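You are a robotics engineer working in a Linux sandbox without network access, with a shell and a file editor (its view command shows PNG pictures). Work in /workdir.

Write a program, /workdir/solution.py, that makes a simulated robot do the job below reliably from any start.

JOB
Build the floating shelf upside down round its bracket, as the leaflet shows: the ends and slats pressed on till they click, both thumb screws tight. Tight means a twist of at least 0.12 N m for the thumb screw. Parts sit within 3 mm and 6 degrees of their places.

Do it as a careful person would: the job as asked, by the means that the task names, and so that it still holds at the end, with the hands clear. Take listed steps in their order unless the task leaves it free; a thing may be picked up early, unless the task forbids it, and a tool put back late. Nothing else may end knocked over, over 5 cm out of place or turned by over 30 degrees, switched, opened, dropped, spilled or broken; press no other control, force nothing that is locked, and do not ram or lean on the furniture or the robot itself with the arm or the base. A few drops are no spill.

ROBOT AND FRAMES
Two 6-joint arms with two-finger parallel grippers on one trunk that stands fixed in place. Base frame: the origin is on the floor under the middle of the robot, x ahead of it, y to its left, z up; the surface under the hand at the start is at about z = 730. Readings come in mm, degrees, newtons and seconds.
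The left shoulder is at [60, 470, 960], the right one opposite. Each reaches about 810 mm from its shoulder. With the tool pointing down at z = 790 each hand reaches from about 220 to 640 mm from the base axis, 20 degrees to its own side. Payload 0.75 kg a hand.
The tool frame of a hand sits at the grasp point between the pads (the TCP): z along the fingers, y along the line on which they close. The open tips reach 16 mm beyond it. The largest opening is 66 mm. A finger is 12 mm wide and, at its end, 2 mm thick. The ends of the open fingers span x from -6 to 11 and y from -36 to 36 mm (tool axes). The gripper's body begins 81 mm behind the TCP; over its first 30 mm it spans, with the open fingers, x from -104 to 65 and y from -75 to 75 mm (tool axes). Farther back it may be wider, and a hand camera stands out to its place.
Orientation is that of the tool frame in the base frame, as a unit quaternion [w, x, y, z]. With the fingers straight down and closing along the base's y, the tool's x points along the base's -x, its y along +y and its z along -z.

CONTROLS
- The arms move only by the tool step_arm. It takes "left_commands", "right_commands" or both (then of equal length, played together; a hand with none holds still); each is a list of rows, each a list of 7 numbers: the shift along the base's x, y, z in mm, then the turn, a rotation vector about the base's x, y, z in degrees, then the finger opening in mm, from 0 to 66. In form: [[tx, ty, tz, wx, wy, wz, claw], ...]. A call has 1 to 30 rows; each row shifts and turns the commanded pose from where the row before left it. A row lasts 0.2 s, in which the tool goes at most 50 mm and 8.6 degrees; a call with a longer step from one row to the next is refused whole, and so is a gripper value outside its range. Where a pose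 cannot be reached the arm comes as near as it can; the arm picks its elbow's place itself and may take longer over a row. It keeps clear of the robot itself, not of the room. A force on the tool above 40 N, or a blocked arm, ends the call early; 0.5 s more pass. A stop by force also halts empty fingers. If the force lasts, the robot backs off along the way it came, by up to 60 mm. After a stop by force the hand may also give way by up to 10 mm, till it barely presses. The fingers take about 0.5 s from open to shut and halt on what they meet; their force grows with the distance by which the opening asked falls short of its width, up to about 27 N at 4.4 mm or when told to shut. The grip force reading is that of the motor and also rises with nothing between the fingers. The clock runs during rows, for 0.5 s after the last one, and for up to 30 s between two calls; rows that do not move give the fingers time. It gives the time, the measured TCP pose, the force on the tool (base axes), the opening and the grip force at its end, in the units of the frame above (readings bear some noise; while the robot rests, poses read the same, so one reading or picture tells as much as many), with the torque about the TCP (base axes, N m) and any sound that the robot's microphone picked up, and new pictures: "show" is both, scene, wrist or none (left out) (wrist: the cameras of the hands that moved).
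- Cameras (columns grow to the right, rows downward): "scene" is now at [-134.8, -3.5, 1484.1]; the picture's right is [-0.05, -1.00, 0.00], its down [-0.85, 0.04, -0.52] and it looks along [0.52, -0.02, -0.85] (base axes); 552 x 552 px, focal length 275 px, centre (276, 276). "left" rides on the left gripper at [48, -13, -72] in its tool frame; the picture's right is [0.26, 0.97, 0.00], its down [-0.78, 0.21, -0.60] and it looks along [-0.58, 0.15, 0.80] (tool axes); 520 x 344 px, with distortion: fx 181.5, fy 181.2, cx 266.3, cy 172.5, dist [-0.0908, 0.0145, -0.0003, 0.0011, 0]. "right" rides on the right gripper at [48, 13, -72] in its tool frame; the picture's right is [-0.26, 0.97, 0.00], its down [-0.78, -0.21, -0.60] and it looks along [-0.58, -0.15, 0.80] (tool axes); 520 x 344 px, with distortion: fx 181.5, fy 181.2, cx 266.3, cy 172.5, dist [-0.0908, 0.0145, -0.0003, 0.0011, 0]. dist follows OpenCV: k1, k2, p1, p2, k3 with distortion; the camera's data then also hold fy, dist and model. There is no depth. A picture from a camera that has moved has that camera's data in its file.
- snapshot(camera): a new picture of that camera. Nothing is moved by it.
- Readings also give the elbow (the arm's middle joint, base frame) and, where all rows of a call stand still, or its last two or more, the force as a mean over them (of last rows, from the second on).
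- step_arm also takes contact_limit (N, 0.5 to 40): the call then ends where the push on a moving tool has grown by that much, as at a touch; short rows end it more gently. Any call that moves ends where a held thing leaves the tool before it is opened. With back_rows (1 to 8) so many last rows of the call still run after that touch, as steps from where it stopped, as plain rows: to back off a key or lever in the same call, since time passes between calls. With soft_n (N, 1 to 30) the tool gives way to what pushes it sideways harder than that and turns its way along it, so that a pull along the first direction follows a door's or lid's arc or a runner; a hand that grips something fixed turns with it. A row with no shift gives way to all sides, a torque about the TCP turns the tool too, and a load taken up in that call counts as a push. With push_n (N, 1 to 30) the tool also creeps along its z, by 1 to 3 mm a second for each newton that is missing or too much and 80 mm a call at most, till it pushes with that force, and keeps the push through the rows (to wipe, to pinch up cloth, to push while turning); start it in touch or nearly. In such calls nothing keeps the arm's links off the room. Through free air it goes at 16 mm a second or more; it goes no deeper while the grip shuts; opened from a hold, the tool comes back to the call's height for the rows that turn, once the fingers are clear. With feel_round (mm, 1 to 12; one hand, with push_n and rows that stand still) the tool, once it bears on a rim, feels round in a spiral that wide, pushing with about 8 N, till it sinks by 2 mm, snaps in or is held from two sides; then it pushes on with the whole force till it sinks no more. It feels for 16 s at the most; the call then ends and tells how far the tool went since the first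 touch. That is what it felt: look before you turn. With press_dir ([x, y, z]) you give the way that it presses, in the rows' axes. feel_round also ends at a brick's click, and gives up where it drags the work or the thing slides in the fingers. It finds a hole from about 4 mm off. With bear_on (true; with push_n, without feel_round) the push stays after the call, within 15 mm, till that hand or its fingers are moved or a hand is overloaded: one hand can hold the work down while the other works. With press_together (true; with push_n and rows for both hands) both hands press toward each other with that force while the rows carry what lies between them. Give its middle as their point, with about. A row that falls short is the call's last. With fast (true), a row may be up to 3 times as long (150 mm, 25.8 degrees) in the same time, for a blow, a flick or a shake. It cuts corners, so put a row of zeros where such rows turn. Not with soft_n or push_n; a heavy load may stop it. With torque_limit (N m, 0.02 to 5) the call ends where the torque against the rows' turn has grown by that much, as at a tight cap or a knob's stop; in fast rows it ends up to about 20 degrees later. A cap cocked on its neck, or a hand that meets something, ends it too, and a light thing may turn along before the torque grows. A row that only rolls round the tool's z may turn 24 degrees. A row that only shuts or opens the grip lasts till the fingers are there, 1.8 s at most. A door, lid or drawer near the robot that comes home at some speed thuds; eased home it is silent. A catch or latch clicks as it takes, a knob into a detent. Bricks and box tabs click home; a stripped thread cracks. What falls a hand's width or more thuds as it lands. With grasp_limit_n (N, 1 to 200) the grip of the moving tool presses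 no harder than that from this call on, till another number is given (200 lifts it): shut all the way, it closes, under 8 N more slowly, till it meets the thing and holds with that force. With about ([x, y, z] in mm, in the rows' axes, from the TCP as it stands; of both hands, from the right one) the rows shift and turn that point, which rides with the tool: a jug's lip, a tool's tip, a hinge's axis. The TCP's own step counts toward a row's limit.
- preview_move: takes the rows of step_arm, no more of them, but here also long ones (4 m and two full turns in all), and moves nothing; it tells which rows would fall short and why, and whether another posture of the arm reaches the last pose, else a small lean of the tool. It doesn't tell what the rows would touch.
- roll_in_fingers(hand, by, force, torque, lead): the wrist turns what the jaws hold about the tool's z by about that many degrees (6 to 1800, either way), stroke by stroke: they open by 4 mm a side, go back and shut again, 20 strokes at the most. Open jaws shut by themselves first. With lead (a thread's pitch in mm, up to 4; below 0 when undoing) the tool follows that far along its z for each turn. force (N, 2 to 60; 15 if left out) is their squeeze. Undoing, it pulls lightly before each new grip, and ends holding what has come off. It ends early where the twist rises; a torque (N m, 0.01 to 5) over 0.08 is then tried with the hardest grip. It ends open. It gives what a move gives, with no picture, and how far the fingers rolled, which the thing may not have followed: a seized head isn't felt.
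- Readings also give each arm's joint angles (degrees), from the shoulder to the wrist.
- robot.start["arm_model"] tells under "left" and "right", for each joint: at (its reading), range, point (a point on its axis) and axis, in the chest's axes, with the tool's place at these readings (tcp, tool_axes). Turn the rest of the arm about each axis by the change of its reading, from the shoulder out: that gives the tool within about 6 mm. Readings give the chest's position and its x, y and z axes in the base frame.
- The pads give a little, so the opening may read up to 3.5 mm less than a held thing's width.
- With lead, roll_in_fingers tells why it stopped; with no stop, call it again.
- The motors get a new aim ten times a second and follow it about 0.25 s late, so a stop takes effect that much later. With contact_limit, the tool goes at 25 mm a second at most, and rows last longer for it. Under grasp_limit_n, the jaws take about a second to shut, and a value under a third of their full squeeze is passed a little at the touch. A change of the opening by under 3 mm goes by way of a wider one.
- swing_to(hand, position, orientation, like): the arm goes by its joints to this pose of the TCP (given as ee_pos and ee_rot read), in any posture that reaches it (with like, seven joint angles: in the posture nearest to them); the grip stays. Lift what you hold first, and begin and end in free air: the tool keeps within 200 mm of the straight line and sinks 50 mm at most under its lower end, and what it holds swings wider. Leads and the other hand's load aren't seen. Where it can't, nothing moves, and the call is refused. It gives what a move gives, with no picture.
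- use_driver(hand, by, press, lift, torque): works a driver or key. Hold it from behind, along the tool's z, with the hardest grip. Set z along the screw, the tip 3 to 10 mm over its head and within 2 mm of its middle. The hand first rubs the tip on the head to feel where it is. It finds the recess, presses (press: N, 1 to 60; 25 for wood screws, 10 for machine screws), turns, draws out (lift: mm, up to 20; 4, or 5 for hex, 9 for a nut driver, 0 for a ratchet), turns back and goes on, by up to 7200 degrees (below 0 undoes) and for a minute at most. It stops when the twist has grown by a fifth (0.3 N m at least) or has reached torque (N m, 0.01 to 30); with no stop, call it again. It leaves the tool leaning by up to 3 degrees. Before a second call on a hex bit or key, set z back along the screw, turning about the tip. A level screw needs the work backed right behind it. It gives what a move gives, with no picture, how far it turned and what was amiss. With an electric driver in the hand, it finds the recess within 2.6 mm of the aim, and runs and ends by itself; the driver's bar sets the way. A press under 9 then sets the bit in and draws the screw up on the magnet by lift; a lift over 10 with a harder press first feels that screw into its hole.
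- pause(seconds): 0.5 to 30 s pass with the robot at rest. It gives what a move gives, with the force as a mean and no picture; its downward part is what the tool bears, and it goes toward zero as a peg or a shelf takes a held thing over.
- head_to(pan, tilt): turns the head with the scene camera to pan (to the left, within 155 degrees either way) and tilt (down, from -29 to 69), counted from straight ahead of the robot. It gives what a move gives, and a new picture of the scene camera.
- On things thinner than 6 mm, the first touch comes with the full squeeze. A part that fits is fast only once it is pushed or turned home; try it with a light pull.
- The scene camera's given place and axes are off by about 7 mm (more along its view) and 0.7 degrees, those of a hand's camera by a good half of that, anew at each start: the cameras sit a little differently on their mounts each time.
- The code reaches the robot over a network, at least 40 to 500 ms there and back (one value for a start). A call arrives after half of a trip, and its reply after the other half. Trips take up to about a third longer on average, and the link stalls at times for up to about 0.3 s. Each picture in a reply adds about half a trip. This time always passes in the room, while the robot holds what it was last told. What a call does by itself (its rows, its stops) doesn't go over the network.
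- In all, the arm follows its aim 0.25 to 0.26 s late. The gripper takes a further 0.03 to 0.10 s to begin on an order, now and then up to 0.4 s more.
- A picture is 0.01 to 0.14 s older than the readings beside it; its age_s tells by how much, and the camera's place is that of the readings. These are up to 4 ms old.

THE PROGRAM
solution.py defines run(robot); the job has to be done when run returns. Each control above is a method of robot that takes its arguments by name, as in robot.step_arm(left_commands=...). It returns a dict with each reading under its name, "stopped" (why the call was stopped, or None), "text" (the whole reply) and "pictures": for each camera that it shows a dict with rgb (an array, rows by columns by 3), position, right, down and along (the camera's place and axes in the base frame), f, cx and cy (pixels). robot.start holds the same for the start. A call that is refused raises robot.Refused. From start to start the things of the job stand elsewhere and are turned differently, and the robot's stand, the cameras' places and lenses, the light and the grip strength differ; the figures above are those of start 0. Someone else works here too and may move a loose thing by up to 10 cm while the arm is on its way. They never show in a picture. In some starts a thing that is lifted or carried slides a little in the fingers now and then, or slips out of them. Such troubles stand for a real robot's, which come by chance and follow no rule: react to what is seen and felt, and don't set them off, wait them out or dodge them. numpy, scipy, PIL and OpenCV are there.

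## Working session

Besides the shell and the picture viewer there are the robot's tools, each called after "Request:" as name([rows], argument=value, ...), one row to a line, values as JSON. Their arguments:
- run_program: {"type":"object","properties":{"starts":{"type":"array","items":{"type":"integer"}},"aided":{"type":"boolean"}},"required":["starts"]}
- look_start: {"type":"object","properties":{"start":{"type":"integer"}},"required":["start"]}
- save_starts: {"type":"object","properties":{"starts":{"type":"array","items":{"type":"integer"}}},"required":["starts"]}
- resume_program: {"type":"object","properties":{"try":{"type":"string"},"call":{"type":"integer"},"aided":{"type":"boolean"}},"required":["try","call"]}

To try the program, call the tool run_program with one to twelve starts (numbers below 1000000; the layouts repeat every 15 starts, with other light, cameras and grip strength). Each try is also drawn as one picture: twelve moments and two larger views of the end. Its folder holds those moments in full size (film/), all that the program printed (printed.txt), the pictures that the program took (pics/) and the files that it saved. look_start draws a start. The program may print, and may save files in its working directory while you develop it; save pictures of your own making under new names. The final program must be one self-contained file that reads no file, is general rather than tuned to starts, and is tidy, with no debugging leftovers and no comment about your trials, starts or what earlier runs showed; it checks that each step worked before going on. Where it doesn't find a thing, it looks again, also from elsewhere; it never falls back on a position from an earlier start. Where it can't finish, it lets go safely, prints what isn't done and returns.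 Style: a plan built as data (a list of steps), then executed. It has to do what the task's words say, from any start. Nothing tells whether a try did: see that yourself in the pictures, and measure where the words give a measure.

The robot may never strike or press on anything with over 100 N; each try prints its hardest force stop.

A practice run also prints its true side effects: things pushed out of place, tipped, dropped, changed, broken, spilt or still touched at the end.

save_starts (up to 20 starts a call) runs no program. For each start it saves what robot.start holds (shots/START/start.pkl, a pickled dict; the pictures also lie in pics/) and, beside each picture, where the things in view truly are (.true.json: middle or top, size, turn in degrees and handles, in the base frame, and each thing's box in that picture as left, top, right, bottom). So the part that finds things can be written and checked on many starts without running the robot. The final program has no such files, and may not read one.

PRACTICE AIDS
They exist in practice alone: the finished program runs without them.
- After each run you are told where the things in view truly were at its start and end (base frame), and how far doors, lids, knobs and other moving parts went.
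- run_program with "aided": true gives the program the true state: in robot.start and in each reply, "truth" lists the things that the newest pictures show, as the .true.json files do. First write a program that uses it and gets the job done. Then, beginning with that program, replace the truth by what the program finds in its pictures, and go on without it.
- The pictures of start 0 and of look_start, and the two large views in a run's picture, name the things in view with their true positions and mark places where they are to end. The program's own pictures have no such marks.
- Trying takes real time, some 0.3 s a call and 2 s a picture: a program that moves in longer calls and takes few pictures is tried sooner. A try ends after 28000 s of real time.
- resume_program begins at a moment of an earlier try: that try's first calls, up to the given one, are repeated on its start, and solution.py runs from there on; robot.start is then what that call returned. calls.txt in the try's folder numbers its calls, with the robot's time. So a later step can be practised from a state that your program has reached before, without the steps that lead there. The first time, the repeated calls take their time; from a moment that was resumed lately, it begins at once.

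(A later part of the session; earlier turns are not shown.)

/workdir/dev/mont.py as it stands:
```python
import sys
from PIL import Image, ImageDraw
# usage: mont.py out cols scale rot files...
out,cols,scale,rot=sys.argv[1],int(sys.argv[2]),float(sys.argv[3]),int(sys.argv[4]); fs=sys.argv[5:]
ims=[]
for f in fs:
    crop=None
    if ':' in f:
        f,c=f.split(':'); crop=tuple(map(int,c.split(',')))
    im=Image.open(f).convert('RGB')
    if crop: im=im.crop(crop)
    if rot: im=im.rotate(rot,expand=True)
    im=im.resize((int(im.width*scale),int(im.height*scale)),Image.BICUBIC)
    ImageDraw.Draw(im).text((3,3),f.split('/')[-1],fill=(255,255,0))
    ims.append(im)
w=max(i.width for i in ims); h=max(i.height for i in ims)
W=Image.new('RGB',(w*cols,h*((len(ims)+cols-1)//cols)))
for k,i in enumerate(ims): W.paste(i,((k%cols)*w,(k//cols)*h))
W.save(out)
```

```bash
cd /workdir; cat src/c_parts.py src/f_arm.py src/g_scene.py
```

```text
# ---------------------------------------------------------------- the parts
# Each part's origin is the middle of its foot, with x along its length and z up. The panel,
# the bracket and the board have y along their length and x away from the robot.

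TABLE_Z, BOARD_Z = 730.0, 739.0
BLOCK_DEPTH, THREAD_START, THREAD_END = 20.0, 14.0, 20.0
GROOVES, DOWELS, ARMS = (-60, 0, 60), (-163, 163), (-110, 110)

RAILS = [(-82, -72, -130, 130, 0, 8.5), (-115, -105, -388, -198, 0, 12), (105, 115, -388, -198, 0, 12)]
STOCK = [(128, 160, 265, 385, 0, 24)] + [(-170, 170, y - 27.5, y + 27.5, 12, 18) for y in (-248, -338)]
BOARD, STOCKED = (Shape([(-175, 175, -400, 400, -9, 0), *RAILS, *stock]) for stock in ([], STOCK))
BLOCK_PLACE, BLOCK_HOLES = shift(144, 325), [(0, y, 24) for y in (-30, 30)]
BLOCK = Shape([(-16, 16, -60, 60, 0, 24)], holes=[(*at, 3.5) for at in BLOCK_HOLES])
PANEL = Shape([(-60, 60, -170, 170, 0, 10), (52, 60, -170, 170, 10, 48)],
              [(-52.4, 44.4, y - 6.35, y + 6.35, 5, 11) for y in GROOVES],
              pins=[(x, y, 3, 10, 16) for x in (-39, 31) for y in DOWELS])
RIB = Shape([(-48, 48, -6, 6, 0, 37)], [(-6.5, 6.5, -7, 7, 21, 38)])
SPAR = Shape([(-150, 150, -6, 6, 0, 32)], [(x - 6.6, x + 6.6, -7, 7, -1, 17.7) for x in GROOVES]
             + [(x - 8.4, x + 8.4, -7, 7, 8.2, 25) for x in ARMS])
END = Shape([(-55.6, 55.6, -7, 7, 0, 32)], pins=[(x, 0, 3, 32, 36.5) for x in (-28, 28)])
BRACKET = Shape([(-50, -46, -152, 152, 0, 31)] + [(-46, 50, y - 7.5, y + 7.5, 8.5, 23.5) for y in ARMS],
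                holes=[(-23.5, y, 23.5, 4.2) for y in ARMS])
SLAT = Shape([(-170, 170, -27.5, 27.5, 0, 6)], holes=[(x, 0, 6, 3.3) for x in DOWELS])
DRILLED = Shape([(-170, 170, -27.5, 27.5, 0, 6)],
                holes=[(x, 0, 6, 3.3) for x in DOWELS] + [(x, 0, 6, r) for x in ARMS for r in (3, 6.5)])
SLATS = (SLAT, DRILLED)
SCREW = Shape(pins=[(0, 0, 2.5, 0, 20), (0, 0, 11.2, 20, 31)])
KIT = [("panel", PANEL, 1), ("rib", RIB, 3), ("spar", SPAR, 1), ("end", END, 2), ("bracket", BRACKET, 1),
       ("plain slat", SLAT, 1), ("drilled slat", DRILLED, 1), ("thumb screw", SCREW, 2)]

# How each part may rest, and on what heights.
UPRIGHT, FLAT, HEADLONG = np.eye(4), turn(X, 90), turn(X, 180)
RESTS = {
    PANEL: [(UPRIGHT, BOARD_Z)],
    SCREW: [(UPRIGHT, BOARD_Z)],
    BRACKET: [(UPRIGHT, BOARD_Z), (turn(Y, 4.9), BOARD_Z), (turn(Y, 4.9), TABLE_Z)],
    **{shape: [(UPRIGHT, BOARD_Z + 12), (UPRIGHT, BOARD_Z)] for shape in SLATS},
    **{shape: list(itertools.product((UPRIGHT, FLAT), (BOARD_Z, TABLE_Z, BOARD_Z + 10))) for shape in (SPAR, END, RIB)},
}

# A finger's own axes are the tool's x, the tool's z, and outward from its pad.
FINGER = Shape(
    lines=[((-1.25, 16.35, 0), (-23.57, -45.66, 6.22)), ((-1.25, 16.0, 0.07), (8.3, 16.38, 0)),
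           ((8.38, 16.64, 1.87), (17.84, -29.73, 22.06))],
    hulls=[[(-1.2, 16, 0.1), (8.2, 16, 0.1), (-1.2, 16, 1.8), (8.2, 16, 1.8), (-26, -53, 7), (-26, -53, 16),
            (15, -38, 5.5), (20, -42, 26), (-12, -57, 27), (15, -57, 7)],
           np.r_[ring(21, -50, 7, 7.5, 8), ring(21, -50, 26, 7.5, 8)], corners((-16, 19.5, -82, -56, 7, 27))])


def finger_pose(side, opening):
    return pose(np.array([[1, 0, 0], [0, 0, side], [0, 1, 0]]), (0, side * opening / 2, 0))
# ---------------------------------------------------------------- moving an arm

FULL_OPENING = 66.0
ROWS_PER_CALL = 30
PLAY = np.array([0.09, 1.1, 0.3, 0.12, 0.1, 0.06])
STIFFNESS = np.array([3000, 3900, 6000, 2700, 2700, 2000])
# How wrong the readings may be: six joint angles, the shoulder's place and tilt, and a
# passing error at the tool that is forgotten as the arm moves on.
ERROR_SPREAD = np.array([1.3, 0.2, 0.4, 2.2, 1.6, 2.2, 14, 14, 4, 0.2, 0.25, 0.4, 0.4, 0.5, 0.1, 0.1, 0.1])
PASSING = slice(11, 17)


class Trouble(Exception):
    """A step did not work as planned."""


def tool_reading(reply, hand):
    w, x, y, z = reply[hand + "_ee_rot"]
    return pose(Rotation.from_quat([x, y, z, w]).as_matrix(), reply[hand + "_ee_pos"])


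def camera_reading(picture):
    return pose(squared(np.stack([picture["right"], picture["down"], picture["along"]], 1)), picture["position"])


class Arm:
    """One arm. Poses that go in and out are true ones: the readings' errors are allowed for."""

    def __init__(self, robot, hand):
        self.robot, self.hand, self.other = robot, hand, None
        self.forget()
        self.mount = Link(inverse(tool_reading(robot.start, hand)) @ camera_reading(robot.start["pictures"][hand]))
        self.joints, self.held, self.clicks = None, None, 0
        self.reply = robot.start
        self.read(robot.start)
        self.start_afresh()
        self.command[:3, :3], self.opening = DOWN[:3, :3], FULL_OPENING

    def forget(self):
        self.errors, self.doubt = np.zeros(len(ERROR_SPREAD)), np.diag(ERROR_SPREAD ** 2)

    def true_pose(self, joints, errors=None):
        errors = self.errors if errors is None else errors
        return self.footing(errors) @ forward(self.hand, joints + errors[:6]) @ twist(errors[PASSING])

    def footing(self, errors):
        return shift(*shoulder(self.hand)) @ twist(np.r_[errors[6:11], 0]) @ shift(*-shoulder(self.hand))

    def joints_for(self, target, near=None):
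        plain = inverse(self.footing(self.errors)) @ target @ inverse(twist(self.errors[PASSING]))
        return solve(self.hand, plain, near) - self.errors[:6]

    @property
    def pose(self):
        return self.link.value

    @property
    def torque(self):
        return np.array(self.reply[self.hand + "_ft_torque"])

    def read(self, reply):
        sign = -SIDES[self.hand]
        rough = np.delete(reply[self.hand + "_joint angles"], 2) * (sign, 1, 1, sign, 1, sign)
        joints = solve(self.hand, tool_reading(reply, self.hand), rough)
        joints = rough if np.isnan(joints).any() else joints
        if self.joints is not None:
            keep = np.ones(len(ERROR_SPREAD))
            keep[PASSING] = np.exp(-norm(joints - self.joints) / 40)
            self.errors = self.errors * keep
            self.doubt = self.doubt * np.outer(keep, keep) + np.diag(ERROR_SPREAD ** 2 * (1 - keep ** 2))
        self.joints, self.link = joints, Link(self.true_pose(joints))
        self.width, self.squeeze = reply[self.hand + "_gripper_width"], reply[self.hand + "_grip_force"]

    def call(self, control, **options):
        try:
            self.reply = getattr(self.robot, control)(**options)
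        except self.robot.Refused as refusal:
            self.start_afresh()
            raise Trouble(f"a move of the {self.hand} arm was refused: {refusal}") from refusal
        self.read(self.reply)
        self.other.read(self.reply)
        self.clicks += len(re.findall(r"snap|click", "".join(re.findall(r"heard:.*", self.reply["text"]))))
        return self.reply

    def error_rates(self):
        here = self.true_pose(self.joints)
        return np.array([gap(here, self.true_pose(self.joints, self.errors + step * 0.01)) * 100
                         for step in np.eye(len(self.errors))]).T

    def spread(self):
        """How far the tool may be from where it is thought to be."""
        rates = self.error_rates()
        return np.linalg.cholesky(rates @ self.doubt @ rates.T + np.diag([0.1, 0.1, 0.1, 0.04, 0.04, 0.04]) ** 2)

    def learn(self, doubt):
        """Takes in where a picture has put the tool's link, and the covariance left by that picture."""
        rates, spread = self.error_rates(), self.spread()
        before = spread @ spread.T
        gain = self.doubt @ rates.T @ np.linalg.inv(before)
        self.errors = self.errors + gain @ gap(self.true_pose(self.joints), self.pose)
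        self.doubt = self.doubt - gain @ (before - doubt) @ gain.T

    def send(self, aims, rest=0, **options):
        """Commands these joint angles, one row each, then some rows of rest."""
        rows, sag = [], np.nan_to_num(solve(self.hand, self.command, self.aim) - self.aim)
        for self.aim in aims:
            here, last = forward(self.hand, self.aim + sag), self.command
            step = np.r_[here[:3, 3] - last[:3, 3], vector_of(here @ inverse(last))]
            rolls = not step[:3].round(1).any() and norm(np.cross(step[3:], last[:3, 2])) < 0.1
            count = int(max(norm(step[:3]) / 49, norm(step[3:]) / (23 if rolls else 8.5))) + 1
            step = np.r_[(step[:3] / count).round(1), (step[3:] / count).round(2)]
            rows += [[*map(float, step), self.opening]] * count
            self.command = pose(rotation_of(step[3:] * count) @ last[:3, :3], last[:3, 3] + step[:3] * count)
        rows += [[0.0] * 6 + [float(self.opening)]] * rest
        for first in range(0, len(rows), ROWS_PER_CALL):
            reply = self.call("step_arm", **{self.hand + "_commands": rows[first:first + ROWS_PER_CALL]}, **options)
            if reply["stopped"] or "out of reach" in reply["text"]:
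                self.start_afresh()
                raise Trouble(f"the {self.hand} arm was stopped: {reply['stopped'] or 'it does not reach'}")

    def start_afresh(self):
        """Takes the commanded pose to be the measured one."""
        self.aim, self.wound, self.command = self.joints, np.zeros(6), forward(self.hand, self.joints)

    def pin_command(self):
        """In free air, makes the commanded pose exactly what it is thought to be."""
        x, y, z, w = Rotation.from_matrix(self.command[:3, :3]).as_quat()
        self.call("swing_to", hand=self.hand, position=self.command[:3, 3].tolist(), orientation=[w, x, y, z],
                  like=list(self.reply[self.hand + "_joint angles"]))

    def relax(self):
        """Eases each joint into the middle of its play, where the shaking of a roll does not move it."""
        self.send(list(np.linspace(self.aim, self.joints, 7)[1:]))

    def roll_to(self, angle, stride=20.0, **options):
        """Turns the last joint alone."""
        angles = np.linspace(self.aim[5], angle, int(abs(angle - self.aim[5]) / stride) + 2)[1:]
        self.send([np.r_[self.aim[:5], each] for each in angles], **options)

    def follow(self, path, rest=0, push=None, **options):
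        """Goes through these joint angles, leading each joint by the play that its friction takes up.

        With push, a force and a torque about the tool, the joints' springs are wound up to give it.
        """
        if np.isnan(path).any():
            raise Trouble(f"the {self.hand} arm does not reach")
        aims, lean = [], ((self.aim - self.wound - self.joints) / PLAY).clip(-1, 1)
        self.wound = np.zeros(6)
        if push is not None:
            self.wound = jacobian(self.hand, path[-1]).T @ (push * np.repeat([np.degrees(1), 1], 3)) / STIFFNESS
        start = since = self.joints
        for last, joints in zip([self.joints, *path], path):
            since = np.where((joints - last) * lean < 0, last, since)
            lean = (lean + (joints - last) / 0.15).clip(-1, 1)
            lean[1] = 1 if self.wound[1] > 0 else lean[1]
            aims.append(joints + lean * PLAY + self.wound)
        self.send(aims, rest, **options)
        if push is None:
            slid, lead = (abs(lean) == 1) & ((self.joints - since) * lean > 0.12), self.aim - self.joints
            trust = min(0.3 + abs(self.joints - start).max() / 10, 1)
            self.aim = self.aim + trust * (np.where(slid, lean * PLAY, lead.clip(-PLAY, PLAY)) - lead)

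    def through(self, tools, **options):
        """Goes through some poses, one row for each."""
        path = [self.joints]
        for tool in tools:
            path.append(self.joints_for(tool, path[-1]))
        self.follow(path[1:], **options)

    def glide(self, target, stride=8.0, **options):
        """Goes straight to a pose, by about a stride's length in each row."""
        step = gap(self.pose, target)
        count = int(max(norm(step[:3]) / stride, norm(step[3:]) / (stride / 2))) + 1
        self.through([between(self.pose, target, (k + 1) / count) for k in range(count)], **options)

    def miss(self, target, lever=50.0):
        """How far points that lie a lever's length from the tool are from where they should be."""
        step = gap(self.pose, target)
        return np.hypot(norm(step[:3]), lever * np.radians(norm(step[3:])))

    def go(self, target, within=2.5, stride=8.0, lever=50.0, tries=4):
        """Goes straight to a pose and corrects till it is near enough. Tells whether it got there."""
        for _ in range(tries):
            if self.miss(target, lever) < within:
                break
            self.glide(target, stride, rest=int(self.miss(target) > 12))
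        return self.miss(target, lever) < within

    def grip(self, opening, **options):
        self.opening = float(np.clip(opening, 0, FULL_OPENING))
        self.send([], rest=2, **options)
# ---------------------------------------------------------------- what is known about the bench

MOUNT_SPREAD = (2, 2, 7, 0.4, 0.4, 0.4)
PINCH = shift(3.5, 0, 10)


class Part:
    """A part that lies on the bench (on nothing), is held (on an arm) or rides on the panel.

    While it is held it has a grasp, and a refuge where it can be left. Once it is seen to sit in its
    place it has a seat, and once it has clicked or is tight it is fast. A misfit has to be set in anew.
    """

    grow = -0.1

    def __init__(self, name, shape, place=np.eye(4)):
        self.name, self.shape, self.link, self.on = name, shape, Link(place), None
        self.grasp, self.refuge, self.misfit = None, None, False
        self.found, self.seat, self.fast, self.turned, self.absences = False, None, False, False, 0

    @property
    def chain(self):
        return (self.link,) if self.on is None else (self.on.link, self.link)

    @property
    def pose(self):
        return end_of(self.chain)

    @property
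    def middle(self):
        return carry(self.pose, (self.shape.low + self.shape.high) / 2)

    @property
    def length(self):
        return self.pose[:3, np.argmax(self.shape.high - self.shape.low)]

    @property
    def seen_before(self):
        return self.pose[:3, 3].any()

    def put(self, place, on=None):
        self.on, self.found, self.absences = on, True, 0
        self.link.value = place if on is None else inverse(on.link.value) @ place

    def lose(self):
        """Keeps the pose only as the place from which to search."""
        self.put(self.pose)
        self.found, self.seat, self.fast = False, None, False

    def level_spread(self, side, angle, height=0.0, lean=0.0):
        """A spread in the plane of the bench."""
        return seen_from(inverse(self.pose) @ shift(*self.middle), (side, side, height, lean, lean, angle))

    def loose_spread(self, size):
        """A spread for a part that is not held. Unless it rests on a face, it may lean and rise too."""
        leans = all(norm(self.pose[2, :3] - face[2, :3]) > 1e-4 for face, _ in RESTS[self.shape])
        return self.level_spread(size, size, 0.4 * size * leans, 0.4 * size * leans)

    def held_spread(self, size):
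        """A spread between the fingers, where a part slides and swings more than it twists."""
        spread = np.array([size, 0.2, size, 0.4 + self.grasp.droop * size, 1.5 * size, 0.4])
        return seen_from(inverse(self.link.value) @ PINCH, spread)

    def square_to_pads(self, share=1.0):
        """Takes a held part to lie flat and in the middle between the pads."""
        now, meant = inverse(self.link.value) @ PINCH, self.grasp.pose @ PINCH
        closing = meant[:3, 1]
        swing = np.degrees(np.cross(now[:3, 1], closing)) * (0 if self.grasp.droop else share)
        place = now[:3, 3] + closing * (closing @ (meant - now)[:3, 3]) * share
        self.link.value = PINCH @ inverse(pose(rotation_of(swing) @ now[:3, :3], place))


def fingers_of(arm):
    return [Body(FINGER, [arm.link, Link(finger_pose(side, arm.width))], 1.0) for side in (-1, 1)]


class Bench:
    """The arms, the board with its block for the screws, and the parts."""

    def __init__(self, robot):
        self.robot, self.random, self.surveyed, self.target = robot, np.random.default_rng(0), False, None
        self.kit = [Part(name, shape) for name, shape, count in KIT for _ in range(count)]
        self.board, self.block, self.panel = Part("board", BOARD), Part("block", BLOCK), self.kit[0]
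        self.left, self.right = self.arms = [Arm(robot, hand) for hand in SIDES]
        self.left.other, self.right.other = self.right, self.left
        self.leg, self.failed_legs, self.searches, self.tries, self.knocked = None, [], 0, collections.Counter(), False

    @property
    def trunk(self):
        """The pose of the robot's own stand, as the arms' errors put it."""
        left, right = (arm.errors[6:9] for arm in self.arms)
        return shift(*(left + right) / 2) @ turn(Z, np.degrees((right - left)[0] / 940))

    @property
    def parts(self):
        return [part for part in self.kit if part.found and (self.panel.found or part.on is not self.panel)]

    @property
    def bodies(self):
        return [body for body in (self.board, self.block, *self.parts) if body.found and self.board.found]

    @property
    def clicks(self):
        return self.left.clicks + self.right.clicks

    def with_riders(self, part):
        return [body for body in self.bodies if part.link in body.chain]

    def missing(self, name=None):
        return [part for part in self.kit if not part.found and name in (None, part.name)]

    def loose(self, name=None):
        """The parts that are still to be taken."""
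        return [part for part in self.parts if part is not self.panel and part.seat is None
                and not isinstance(part.on, Arm) and name in (None, part.name)]

    def unsteady(self):
        """The loose parts, and the ribs as long as no spar holds them."""
        seated = [part for part in self.parts if part.seat is not None]
        return self.loose() + seated * all(part.shape is RIB for part in seated)

    def part_in(self, seat):
        return next((part for part in self.kit if part.seat is seat), None)

    def view(self, arm):
        picture = self.robot.snapshot(camera=arm.hand)["pictures"][arm.hand]
        fingers = fingers_of(arm) + (fingers_of(arm.other) if arm.other.held else [])
        return View(picture, [arm.link, arm.mount], self.bodies, fingers)

    def calibrate_camera(self, arm):
        """Finds where the camera sits on the hand, from the edges of the fingers."""
        views = []
        for opening in (10, 30, FULL_OPENING):
            arm.grip(opening)
            views.append(self.view(arm))
            views[-1].bodies = views[-1].fingers
        Fit(views, None, {arm.mount: MOUNT_SPREAD}).seek().refine((2.0, 1.3, 0.8))

    def look(self, arm, sought=None, view=None):
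        """Corrects the arm and the parts by a new picture. Sought parts (part: spread) may be far off."""
        view, sought = view or self.view(arm), sought or {}
        spreads = {arm.link: arm.spread()}
        spreads.update({body.link: body.level_spread(0.5, 0.4) for body in self.bodies[1:] if body.on is None})
        spreads.update({part.link: spread for part, spread in sought.items()})
        if arm.held:
            self.check_hold(view, arm.held)
        fit = Fit([view], [body for body in self.bodies if body is not arm.held], spreads)
        if norm(spreads[arm.link][3:]).max() > 0.4:
            fit.seek([arm.link], [body for body in fit.bodies if body not in sought])
        for part in sought:
            fit.seek([part.link], self.with_riders(part))
        arm.learn(fit.refine().doubt(arm.link))
        self.count_absences(view)
        return view

    def count_absences(self, view):
        """Counts for each unsteady part the pictures in a row that should show it well and do not."""
        for part in self.unsteady():
            if norm(part.middle - view.pose[:3, 3]) < 300:
                share, count = agreement([view], part)
                if count > 0.15 * len(part.shape.points):
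                    part.absences = 0 if share > 0.42 else part.absences + (share < 0.3)

    @staticmethod
    def check_hold(view, part):
        """Follows a part in the fingers, and takes it to have slid only if that fits clearly better."""
        part.square_to_pads(0.5)
        before = part.link.value
        Fit([view], [part], {part.link: part.held_spread(0.25)}).refine()
        for size, doubtful in ((2.5, 1.0), (5.0, 0.55)):
            kept, (score, count) = part.link.value, agreement([view], part)
            if score < doubtful:
                part.link.value = before
                Fit([view], [part], {part.link: part.held_spread(size)}).seek()
                Fit([view], [part], {part.link: part.held_spread(0.4)}).refine()
                if agreement([view], part)[0] < score + max(0.02 * size, 5 / (count + 1)):
                    part.link.value = kept

    def refit(self, view, part, spread):
        """Seeks a part farther off, and moves it only if that fits clearly better. Tells whether it did."""
        bodies, kept = self.with_riders(part), part.link.value
        score = agreement([view], *bodies)[0]
        Fit([view], bodies, {part.link: spread}).seek().refine()
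        if agreement([view], *bodies)[0] < score + 0.06:
            part.link.value = kept
        return part.link.value is not kept

    def check(self, arm, part, size=1.3):
        """Looks at a part, which may have been pushed."""
        view, bodies = self.look(arm, {part: part.loose_spread(size)}), self.with_riders(part)
        if self.refit(view, part, part.level_spread(9, 3)):
            view = self.look(arm, {part: part.loose_spread(1.3)})
        share, count = agreement([view], part)
        if max(share, agreement([view], *bodies)[0]) < 0.36 and count > 0.1 * len(part.shape.points):
            part.lose()
            raise Trouble(f"the {part.name} is not where it was")
        return view
```

```bash
cd /workdir; cat src/j_handling.py; cat dev/brk.py; cat dev/hooks.py
```

```text
# ---------------------------------------------------------------- taking, carrying and leaving parts

EASY_LEG, DETOUR_COST = 7.0, 1.5


def outward(arm, place):
    """The level direction from an arm's shoulder to a pose. Joints have the least play that way."""
    return unit((place[:3, 3] - shoulder(arm.hand)) * (1, 1, 0))


def load(arm, force, point):
    """The force and torque at the tool that make a force at some point."""
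    return np.r_[force, np.cross(point - arm.pose[:3, 3], force)]


def tool_for(arm, place):
    return place @ inverse(arm.held.link.value)


def holds(arm, width):
    return abs(arm.width + 1.2 - width) < min(2.5, width / 2)


def take_hold(arm, part, grasp, refuge):
    part.put(part.pose, arm)
    arm.held, part.grasp, part.refuge, part.misfit = part, grasp, refuge, False
    part.square_to_pads()


def pick(bench, arm, part, grasp):
    """Shuts the fingers on a part, after a look from the side and two on the way down."""
    park(bench, arm.other)
    look_from(bench, arm, part.middle, not_along(part.length))
    bench.check(arm, part, 3)
    away = Z - 0.2 * outward(arm, part.pose)
    travel(bench, arm, moved(part.pose @ grasp.pose, 65 * away), 12)
    bench.check(arm, part, 0.7)
    arm.opening = opening_for(bench, part.pose @ grasp.pose, grasp.width, part, part)[0]
    arm.glide(moved(part.pose @ grasp.pose, 30 * Z + 2 * away), rest=1)
    bench.check(arm, part, 0.5)
    target = part.pose @ grasp.pose
    bench.knocked |= Stop(bench, part, part.pose).brushes(grasp)
    for height in (18, 6, 0):
        arm.glide(moved(target, height * Z), 5)
    arm.go(target, grasp.within, 4, tries=6)
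    say('at', part.name, gap(target, arm.pose))
    arm.grip(0)
    say('width', arm.width, arm.squeeze)
    if not holds(arm, grasp.width):
        let_go(bench, arm)
        raise Trouble(f"the fingers missed the {part.name}")
    in_bush = part.shape is SCREW and part.on is bench.panel
    take_hold(arm, part, grasp, part.pose)
    if in_bush:
        back_out(arm)


def back_out(arm):
    """Turns the held screw back while it is raised a little, for the thread of its bush may have caught it."""
    screw = arm.held
    tools = [tool_for(arm, screw.pose @ shift(z=angle / 15) @ turn(Z, angle)) for angle in range(3, 37, 3)]
    if tools := list(itertools.takewhile(lambda tool: strain(arm, tool) < np.inf, tools)):
        arm.through(tools, rest=1)
    say('back out', len(tools), tru(arm, 'screw', 'panel'))


def let_go(bench, arm, on=None):
    """Opens the fingers no wider than they need, draws them off, and only then opens them wide."""
    part, arm.held = arm.held, None
    if part is bench.panel:
        part.put(shift(*part.pose[:2, 3], BOARD_Z) @ turn(Z, heading(part.pose)))
    elif part:
        part.put(part.pose, on)
    arm.grip(opening_for(bench, arm.pose, arm.width + 1.2, part, part)[0] if part else arm.width + 10)
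    arm.glide(moved(arm.pose, 45 * Z), 6)
    arm.grip(FULL_OPENING)


def lift(bench, arm):
    arm.glide(moved(arm.pose, 60 * Z), 8, rest=1)
    return bench.look(arm)


def check_grip(part, view):
    """Gives up a hold in which a part has swung or slid far. Setting it down brings it back."""
    share, count = agreement([view], part)
    if share < 0.35 and count > 80:
        part.link.value = inverse(part.grasp.pose)
        raise Trouble(f"the {part.name} has shifted in the fingers")


def hand_over(bench, taker, grasp, place, refuge):
    """Has the other hand hold its part at a pose in the air, and takes it from there."""
    giver, part = taker.other, taker.other.held
    travel(bench, giver, tool_for(giver, place), 8)
    bench.look(giver)
    taker.opening = FULL_OPENING
    travel(bench, taker, part.pose @ grasp.pose @ shift(z=-STAND_OFF), 12)
    for back, size in ((70, 4), (35, 2), (18, 1.2)):
        taker.glide(part.pose @ grasp.pose @ shift(z=-back), 8, rest=1)
        view = bench.look(taker, {part: seen_from(grasp.pose @ PINCH, np.repeat([size, 0.6 * size], 3))})
        taker.opening = min(grasp.width + 16, FULL_OPENING) if back < 70 else FULL_OPENING
    if agreement([view], part)[0] < 0.4:
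        raise Trouble(f"the {part.name} is not seen well in the {giver.hand} hand")
    target = part.pose @ grasp.pose
    taker.glide(target, 4)
    taker.go(target, 2, 4)
    say('at', part.name, gap(target, taker.pose))
    taker.grip(0)
    if not holds(taker, grasp.width):
        raise Trouble(f"the {taker.hand} hand missed the {part.name}")
    giver.held = None
    take_hold(taker, part, grasp, refuge)
    giver.grip(opening_for(bench, giver.pose, giver.width + 1.2, part, part)[0])
    giver.glide(giver.pose @ shift(z=-STAND_OFF), 8)
    park(bench, giver)
    bench.look(taker)


def set_out(bench, leg):
    """Gets a part off the bench and into the hand of a leg."""
    part, arm, grasp, bench.leg = leg.start.part, leg.arm, leg.grasp, leg
    say('LEG', part.name, leg.cost, arm.hand, type(leg.start).__name__, gap(np.eye(4), grasp.pose).round(), leg.goal.place[:3, 3], heading(leg.goal.place))
    if isinstance(leg.start, Passing):
        _, given, place = leg.start.ways[bench.arms.index(arm), GRASPS[part.shape].index(grasp)]
        pick(bench, arm.other, part, given)
        check_grip(part, lift(bench, arm.other))
        hand_over(bench, arm, grasp, place, leg.goal.place)
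    else:
        pick(bench, arm, part, grasp)
        check_grip(part, lift(bench, arm))
    if bench.knocked:
        confirm_panel(bench, arm.other)


def put_down(bench, arm, place):
    """Sets the held part down lightly, and looks where it has come to lie."""
    part, away = arm.held, Z - 0.15 * outward(arm, place)
    if part.shape is SCREW and (hole := hole_near(bench, place[:3, 3])):
        stand_screw(bench, arm, hole, place)
        return
    travel(bench, arm, tool_for(arm, moved(place, 50 * away)), 12)
    for height in (25, 10, 3):
        bench.look(arm)
        arm.glide(tool_for(arm, moved(place, height * away)), 5)
    for _ in range(3):
        height = part.pose[2, 3] - place[2, 3]
        arm.through([tool_for(arm, moved(place, height * Z))] * 2, push=load(arm, -2 * Z, part.middle))
        if part.pose[2, 3] - place[2, 3] > height - 0.8:
            break
    aside = (part.pose - place)[:3, 3] * (1, 1, 0)
    let_go(bench, arm)
    part.put(moved(place, aside))
    bench.check(arm, part, 1.8)


def starts_of(bench, part):
    """The ways to get hold of a part: as it lies, or else by way of the other hand."""
    start = Stop(bench, part, part.pose)
    yield start
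    yield Passing(start)


def in_zone(part, zone):
    return any(body.shape.clearance(carry(inverse(body.pose) @ part.pose, part.shape.points)).min() < 0 for body in zone)


def way_out(bench, part, zone):
    """A leg that takes a part to a free spot outside a zone, which is a list of bodies."""
    return next((leg for start in starts_of(bench, part) if (leg := best_detour(start, zone)).arm), None)


def move(bench, leg):
    set_out(bench, leg)
    put_down(bench, leg.arm, leg.goal.place)


def clear(bench, zone, parts):
    """Carries off those of some parts that lie in a zone and can be moved. Tells whether there were any."""
    count = 0
    for part in parts:
        if in_zone(part, zone) and (leg := way_out(bench, part, zone)):
            move(bench, leg)
            count += 1
    return count > 0


def make_room(bench, part):
    """Carries off the loose things that keep the hands from a part. Tells whether there were any."""
    alone, others = Stop(bench, part, part.pose), [other for other in bench.loose() if other is not part]
    alone.apart = alone.apart + others
    for _, grasp in sorted(ranked(alone, 0) + ranked(alone, 1), key=lambda choice: choice[0])[:10]:
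        if clear(bench, [Body(HAND_ZONE, [Link(part.pose @ grasp.pose)])], others):
            return True
    return False


def best_route(bench, parts, goals):
    """The first leg of the best way to one of some stops: straight, by a free spot, or from hand to hand."""
    for starts in zip(*[starts_of(bench, part) for part in parts]):
        leg = Leg(np.inf)
        if isinstance(starts[0], Stop) or parts[0].shape is SCREW:
            for start, goal in itertools.product(starts, goals):
                leg = cheapest([leg, best_leg(start, goal, leg.cost)])
        if leg.cost > EASY_LEG:
            detour = cheapest(best_detour(start, [], goals) for start in starts)
            leg = cheapest([leg, detour._replace(cost=detour.cost + DETOUR_COST)])
        if leg.arm:
            return leg
    return Leg(np.inf)


def fetch(bench, name, seat, lift_by=0.0):
    """Gets a loose part into a hand that reaches its seat. Gives the arm, and the seat turned to suit."""
    for _ in range(5):
        parts = bench.loose(name)
        seats, zone = alike(parts[0].shape, seat), [Body(parts[0].shape.surround(8), [bench.panel.link, Link(seat)])]
        clear(bench, zone, [part for part in bench.loose() if part.name != name])
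        first = [part for part in parts if in_zone(part, zone)] or [part for part in parts if tilt(part.pose) > 60]
        for group in (first[:1], parts):
            goals = [Stop(bench, (group or parts)[0], bench.panel.pose @ each, True, lift_by) for each in seats]
            if (leg := best_route(bench, group, goals)).arm:
                break
        else:
            if any(make_room(bench, part) for part in parts):
                continue
            for part in parts:
                part.lose()
            raise Trouble(f"no hand can bring the {name} to its place")
        set_out(bench, leg)
        if leg.goal in goals:
            return leg.arm, seats[goals.index(leg.goal)]
        put_down(bench, leg.arm, leg.goal.place)
    raise Trouble(f"the {name} did not get to its place")


def drag(bench, target):
    """Slides the panel over the board toward a pose."""
    panel = bench.panel
    leg = best_leg(Stop(bench, panel, panel.pose), Stop(bench, panel, target, lift=80))
    if leg.arm is None:
        raise Trouble("no hand can slide the panel")
    arm, bench.leg = leg.arm, leg
    pick(bench, arm, panel, leg.grasp)
    goal = tool_for(arm, target)
    goal[2, 3] = arm.pose[2, 3]
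    arm.glide(goal, 5, rest=2)
    arm.glide(moved(goal, (goal - arm.pose)[:3, 3] * (0.7, 0.7, 0)), 2, rest=2)
    let_go(bench, arm)
    bench.check(arm, panel, 3)
import pickle,glob,sys,numpy as np,re
# brk.py RUN START: the bracket against the panel, by truth, over the views
d=f'runs/{int(sys.argv[1]):03d}_start{sys.argv[2]}'; last=None; T={}
for l in open(d+'/dev.txt'):
    if m:=re.match(r'\[(\d+) c\d+\]  look (\d+) ',l): T[int(m[2])]=int(m[1])
for n in sorted(T):
    t=pickle.load(open(f'{d}/v{n:03d}.pkl','rb'))['truth'] or []
    b=[x for x in t if 'bracket' in x['name']]; p=[x for x in t if 'panel' in x['name']]
    if b and p:
        a=np.radians(p[0]['yaw']+90); R=np.array([[np.cos(a),np.sin(a)],[-np.sin(a),np.cos(a)]]); o=R@(np.subtract(b[0]['centre'],p[0]['centre'])[:2])
        cur=(round(o[0]),round(o[1]),b[0]['centre'][2],b[0]['yaw']-p[0]['yaw'])
        if abs(o[0])<40 and (last is None or np.abs(np.subtract(cur,last)).max()>1.1): print(n,T[n],cur,end=' | '); last=cur
print()
import pickle,os,time,traceback
np.set_printoptions(precision=2,suppress=True,linewidth=220)
START=int(os.getcwd().split('start')[-1]) if 'start' in os.getcwd() else 0
LOG=open('dev.txt','w',buffering=1) if 'start' in os.getcwd() else None
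STATE={'t':0,'n':0,'calls':0}
def NOTE(*a): pass
def say(*a): print('[%d c%d]'%(STATE['t'],STATE['calls']),*[('%.2f'%x if isinstance(x,(float,np.floating)) else re.sub(r'(?<=\[) +|(?<= ) +| +(?=\])','',str(x))) for x in a],file=LOG)
def _draw(view,s=1.5):
    im=cv2.resize(np.ascontiguousarray(view.rgb[...,::-1]),None,fx=s,fy=s,interpolation=cv2.INTER_CUBIC)
    for m in gather([view],None,2,4):
        hit=(m.strength*np.exp(-.5*(m.offsets/.9)**4)).max(1)
        for p,h in zip(m.pixels,hit): cv2.circle(im,tuple(np.int32(((p+.5)*s-.5)*16)),12,(0,255,0) if h>.3 else (255,0,255),-1,cv2.LINE_AA,4)
    return np.ascontiguousarray(im[::-1,::-1]) if view.rgb.shape[0]!=view.rgb.shape[1] else im
_look=Bench.look
def _hook_look(self,arm,sought=None,*a,**k):
    t=time.process_time(); before=arm.pose; old={p:p.link.value for p in self.bodies}; v=_look(self,arm,sought,*a,**k); t=time.process_time()-t
    STATE['n']+=1; n=STATE['n']; im=_draw(v); cv2.putText(im,'%d t%d %s'%(n,STATE['t'],arm.hand),(4,14),0,.5,(0,255,255),1); cv2.imwrite('v%03d.jpg'%n,im)
    txt=' '.join('%s:%.2f/%d%s'%(p.name,*agreement([v],p),str(gap(old[p],p.link.value).round(1))+_terr(p)) for p in dict.fromkeys([*(sought or {}),*([arm.held] if arm.held else [])]) if p in old)
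    txt+=''.join(' ABS:%s%d'%(p.name[:4],p.absences) for p in self.unsteady() if p.absences)
    say('  look',n,arm.hand[0],'%.1fs'%t,gap(before,arm.pose).round(1),'P%.2f/%d B%.2f/%d'%(*agreement([v],self.panel),*agreement([v],self.board)),txt)
    pickle.dump(dict(rgb=v.rgb,focal=v.focal,centre=v.centre,dist=v.dist,tool=arm.pose,mount=arm.mount.value,width=arm.width,hand=arm.hand,truth=STATE.get('truth'),old=[old.get(p) for p in self.parts],board=self.board.pose,block=self.block.pose,joints=arm.joints,errors=arm.errors,parts=[(p.name,p.pose,'arm' if isinstance(p.on,Arm) else p.on and p.on.name) for p in self.parts]),open('v%03d.pkl'%n,'wb'))
    return v
Bench.look=_hook_look
CL=[]; _call=Arm.call
def _hook_call(self,control,**o):
    q=self.joints; r=_call(self,control,**o); CL.append((self.hand,control,o,q,self.joints,self.aim,self.wound,self.held and self.held.name,r['stopped'],r.get(self.hand+'_force'))); len(CL)%200 or pickle.dump(CL,open('cl.pkl','wb')); STATE['t']=r['t']; STATE['calls']+=1
    extra=[l for l in r['text'].split('\n') if not any(l.startswith(k) for k in ('t:','left_','right_','left j','right j','chest','head pan','truth'))]
    extra=[l for l in extra if not l.startswith('stops so far')]
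    if extra or r['stopped']: say('  >>',control,' | '.join(extra)[:300])
    return r
Arm.call=_hook_call
_view=Bench.view
class _Tap:
    def __init__(s,r): s.r=r
    def snapshot(s,**k): x=s.r.snapshot(**k); STATE['truth']=x.get('truth') or []; return x
def _hook_view(self,arm):
    STATE['calls']+=1; r=self.robot; self.robot=_Tap(r)
    try: return _view(self,arm)
    finally: self.robot=r
def _terr(p):
    T=[x for x in STATE.get('truth',[]) if dict(slat='plain',end='end piece').get(p.name,p.name) in x['name'] and p.name not in('board','block')]
    if not T: return ''
    x=min(T,key=lambda x:norm(p.middle-x['centre'])); tilt=np.degrees(np.arccos(np.clip(p.pose[2,2],-1,1)))
    return ' E%s t%.1f/%d'%(str((p.middle-x['centre']).round(1)),tilt,x['tilt'])
Bench.view=_hook_view
def tru(arm,*keys):
    return ' '.join('%s(%d,%d,%d)y%dt%d'%(k[0],*x['centre'],x['yaw'],x['tilt']) for k in keys for x in arm.reply.get('truth') or [] if k in x['name'])

_run=run
def run(robot):
    t=time.process_time()
    try: _run(robot)
    except Exception: say('CRASH',traceback.format_exc())
    say('END cpu',time.process_time()-t)

# ---- practice only: starts 1000..1999 let parts fall on purpose
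if 1000<=START<2000:
    _rng=np.random.default_rng(START); _take=take_hold; _follow=Arm.follow; DOOM={'n':0}
    def take_hold(arm,part,grasp,refuge):
        _take(arm,part,grasp,refuge)
        if part.name!='panel' and DOOM['n']<5 and _rng.random()<(0.45 if 'slat' in part.name or 'screw' in part.name or part.name in('bracket','spar') else 0.2): DOOM['t']=STATE['t']+_rng.uniform(1,13); DOOM['part']=part
        else: DOOM['part']=None
    def _doomed_follow(self,path,rest=0,push=None,**o):
        if self.held and self.held is DOOM.get('part') and STATE['t']+0.2*len(path)+0.5>DOOM['t']:
            DOOM['part']=None
            if push is None and not np.isnan(path).any():
                k=int(np.clip((DOOM['t']-STATE['t'])/0.2,1,len(path))); _follow(self,path[:k]); DOOM['n']+=1
                say('DROP',self.held.name,self.held.middle)
                self.grip(min(self.width+12,66)); self.send([],rest=3); self.grip(0); self.start_afresh()
                raise Trouble('dropped on purpose')
        return _follow(self,path,rest,push,**o)
    Arm.follow=_doomed_follow

# ---- practice only: starts 2000..2999 turn a screw into its bush's thread before it is backed out
if 2000<=START<3000:
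    _back=back_out
    def back_out(arm):
        tools=[tool_for(arm,arm.held.pose@turn(Z,-a)) for a in (3,6,9,9)]
        if all(strain(arm,t)<np.inf for t in tools): arm.through(tools,push=load(arm,-1*Z,arm.held.middle))
        say('TWISTED',tru(arm,'screw','panel')); _back(arm)
```

```bash
cd /workdir; for s in 61 62 63 65 69 70 72 2001 2002 2003 2008; do echo "== $s"; python dev/brk.py 45 $s; done; cat dev/w.sh dev/step.sh dev/v.sh dev/q.py
```

```text
== 61
122 644 (-31, -2, 766.0, 1.0) | 123 646 (-25, -2, 766.0, 1.0) | 124 649 (-17, -1, 765.0, 1.0) | 125 651 (-10, -2, 765.0, 0.0) | 126 653 (-7, -2, 765.0, 0.0) | 224 1229 (-9, -1, 764.0, 0.0) | 
== 62
128 836 (-34, 1, 768.0, 0.0) | 129 839 (-25, 1, 767.0, 0.0) | 130 842 (-17, 0, 766.0, 0.0) | 131 844 (-12, 1, 765.0, 0.0) | 132 846 (-8, 1, 766.0, 0.0) | 134 854 (-7, 0, 764.0, 0.0) | 
== 63
117 697 (-33, 1, 766.0, 0.0) | 118 699 (-25, 1, 766.0, 0.0) | 119 702 (-18, 1, 766.0, 0.0) | 120 704 (-12, 1, 765.0, 0.0) | 121 706 (-8, 0, 765.0, 0.0) | 132 767 (-6, 0, 764.0, 0.0) | 168 987 (-8, 0, 764.0, 0.0) | 
== 65
130 803 (-34, 1, 767.0, 1.0) | 131 806 (-26, 2, 766.0, 0.0) | 132 809 (-18, 2, 766.0, 0.0) | 133 811 (-11, 1, 765.0, 0.0) | 134 813 (-8, 2, 765.0, 0.0) | 145 876 (-7, 0, 764.0, 0.0) | 214 1362 (-9, 1, 764.0, 1.0) | 
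== 69
133 684 (-36, 0, 767.0, 0.0) | 134 686 (-26, 1, 766.0, 0.0) | 135 688 (-18, 1, 765.0, 0.0) | 136 690 (-12, 1, 765.0, 0.0) | 137 692 (-8, 0, 765.0, 0.0) | 148 744 (-6, 0, 764.0, 0.0) | 231 1230 (-8, 1, 764.0, 0.0) | 
== 70
120 836 (-34, -1, 766.0, 0.0) | 121 839 (-26, 0, 766.0, 0.0) | 122 842 (-17, 0, 765.0, -1.0) | 123 845 (-12, -1, 765.0, 0.0) | 124 847 (-9, -1, 765.0, 0.0) | 125 849 (-7, -1, 765.0, -1.0) | 144 990 (-5, -1, 764.0, 0.0) | 192 1404 (-6, 1, 764.0, 0.0) | 232 1694 (-8, 0, 764.0, 0.0) | 
== 72
120 846 (-31, 1, 767.0, 1.0) | 121 848 (-27, 1, 767.0, 1.0) | 122 851 (-17, 1, 766.0, 0.0) | 123 854 (-11, 1, 765.0, 1.0) | 124 856 (-8, 1, 765.0, 0.0) | 126 865 (-6, 0, 764.0, 0.0) | 204 1380 (-8, 1, 764.0, 0.0) | 
== 2001
120 899 (-33, -1, 767.0, 1.0) | 121 903 (-24, 0, 766.0, 1.0) | 122 906 (-17, 0, 765.0, 1.0) | 123 909 (-10, 0, 765.0, 1.0) | 124 912 (-8, 0, 765.0, 1.0) | 126 922 (-6, 0, 764.0, 1.0) | 131 955 (-9, 0, 764.0, -1.0) | 195 1566 (-11, 0, 764.0, -2.0) | 223 1745 (-9, -1, 764.0, -1.0) | 224 1763 (-9, 1, 764.0, -1.0) | 226 1795 (-14, 0, 765.0, -4.0) | 
== 2002
126 713 (-34, -1, 767.0, 0.0) | 127 715 (-24, 1, 766.0, 0.0) | 128 717 (-16, 1, 766.0, 0.0) | 129 719 (-11, 0, 765.0, 0.0) | 130 721 (-7, 0, 765.0, 0.0) | 225 1298 (-9, -1, 764.0, -1.0) | 242 1428 (-14, -1, 765.0, 1.0) | 249 1480 (-19, -1, 765.0, 4.0) | 
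== 2003
151 906 (-33, -1, 766.0, 0.0) | 152 908 (-26, -1, 766.0, 1.0) | 153 911 (-18, -1, 766.0, 1.0) | 154 913 (-11, -1, 765.0, 1.0) | 155 915 (-8, -1, 765.0, 1.0) | 222 1396 (-10, 0, 764.0, 2.0) | 230 1443 (-10, 0, 764.0, 0.0) | 
== 2008
189 1110 (-31, -2, 768.0, 0.0) | 190 1112 (-25, -1, 767.0, 0.0) | 191 1114 (-17, -1, 767.0, 0.0) | 192 1116 (-11, -1, 766.0, 0.0) | 193 1118 (-8, -2, 766.0, 0.0) | 196 1128 (-7, 0, 764.0, 0.0) | 288 1674 (-9, 0, 764.0, 1.0) | 
#!/bin/bash
# w.sh RUN START t0 t1 [width]
awk -F'[][ ]' -v a=$3 -v b=$4 '/^\[/{on=($2>=a && $2<=b)} on' /workdir/runs/$(printf %03d $1)_start$2/dev.txt | sed 's/np.float64//g; s/-0\. /0 /g; s/\. / /g; s/\.\]/]/g; s/ c[0-9]*\]/]/; s/\(0\.[0-9][0-9]\)[0-9]*/\1/g' | cut -c1-${5:-200}
#!/bin/bash
# step.sh RUN START 'pattern' [width] : log of steps whose name matches
awk -v p="$3" '/ STEP /{on=($0 ~ p)} on' /workdir/runs/$(printf %03d $1)_start$2/dev.txt | grep -v 'stops so far: [0-9]*, the hardest at [0-9]* N$' | sed 's/np.float64//g; s/-0\. /0 /g; s/\. / /g; s/\.\]/]/g; s/ c[0-9]*\]/]/; s/\(0\.[0-9][0-9]\)[0-9]*/\1/g' | cut -c1-${4:-200}
#!/bin/bash
# v.sh RUN START cols scale n... : marked views -> pics/a.png
d=/workdir/runs/$(printf %03d $1)_start$2; c=$3; s=$4; shift 4
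python /workdir/dev/mont.py /workdir/pics/a.png $c $s 0 $(for n in "$@"; do printf "$d/v%03d.jpg " $n; done)
import pickle,sys,numpy as np
# q.py RUN START n... : truth in views
d=f'/workdir/runs/{int(sys.argv[1]):03d}_start{sys.argv[2]}'
key=[a for a in sys.argv[3:] if not a.isdigit()]
for n in [a for a in sys.argv[3:] if a.isdigit()]:
    v=pickle.load(open(f'{d}/v{int(n):03d}.pkl','rb'))
    print(n,' '.join('%s(%d,%d,%d)y%dt%d'%(x['name'].split()[-1][:4],*x['centre'],x['yaw'],x['tilt']) for x in v['truth'] or [] if any(k in x['name'] for k in key)))
```

```bash
cd /workdir; ls runs/045_start2002 | head -20; ls runs/045_start2002 | wc -l; cat runs/045_start2002/printed.txt | head -30; grep -n "pop" runs/045_start2002/dev.txt runs/045_start2001/dev.txt; grep -l "pop" runs/0*/dev.txt
```

```text
calls.txt
cl.pkl
dev.txt
film
film.png
pics
printed.txt
solution.py
v001.jpg
v001.pkl
v002.jpg
v002.pkl
v003.jpg
v003.pkl
v004.jpg
v004.pkl
v005.jpg
v005.pkl
v006.jpg
v006.pkl
566
Could not tighten the left thumb screw: the fingers missed the thumb screw
Could not tighten the left thumb screw: the fingers missed the thumb screw
Could not tighten the left thumb screw: the fingers missed the thumb screw
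Could not tighten the left thumb screw: the fingers missed the thumb screw
Could not tighten the left thumb screw: the fingers missed the thumb screw
Could not tighten the left thumb screw: the fingers missed the thumb screw
Could not tighten the left thumb screw: the fingers missed the thumb screw
Could not tighten the left thumb screw: the fingers missed the thumb screw
Not done: tighten the left thumb screw
runs/045_start2002/dev.txt:465:[1264 c787]  >> step_arm heard: pop
runs/045_start2001/dev.txt:456:[1641 c803]  >> step_arm heard: pop
runs/043_start43/dev.txt
runs/045_start2001/dev.txt
runs/045_start2002/dev.txt
```

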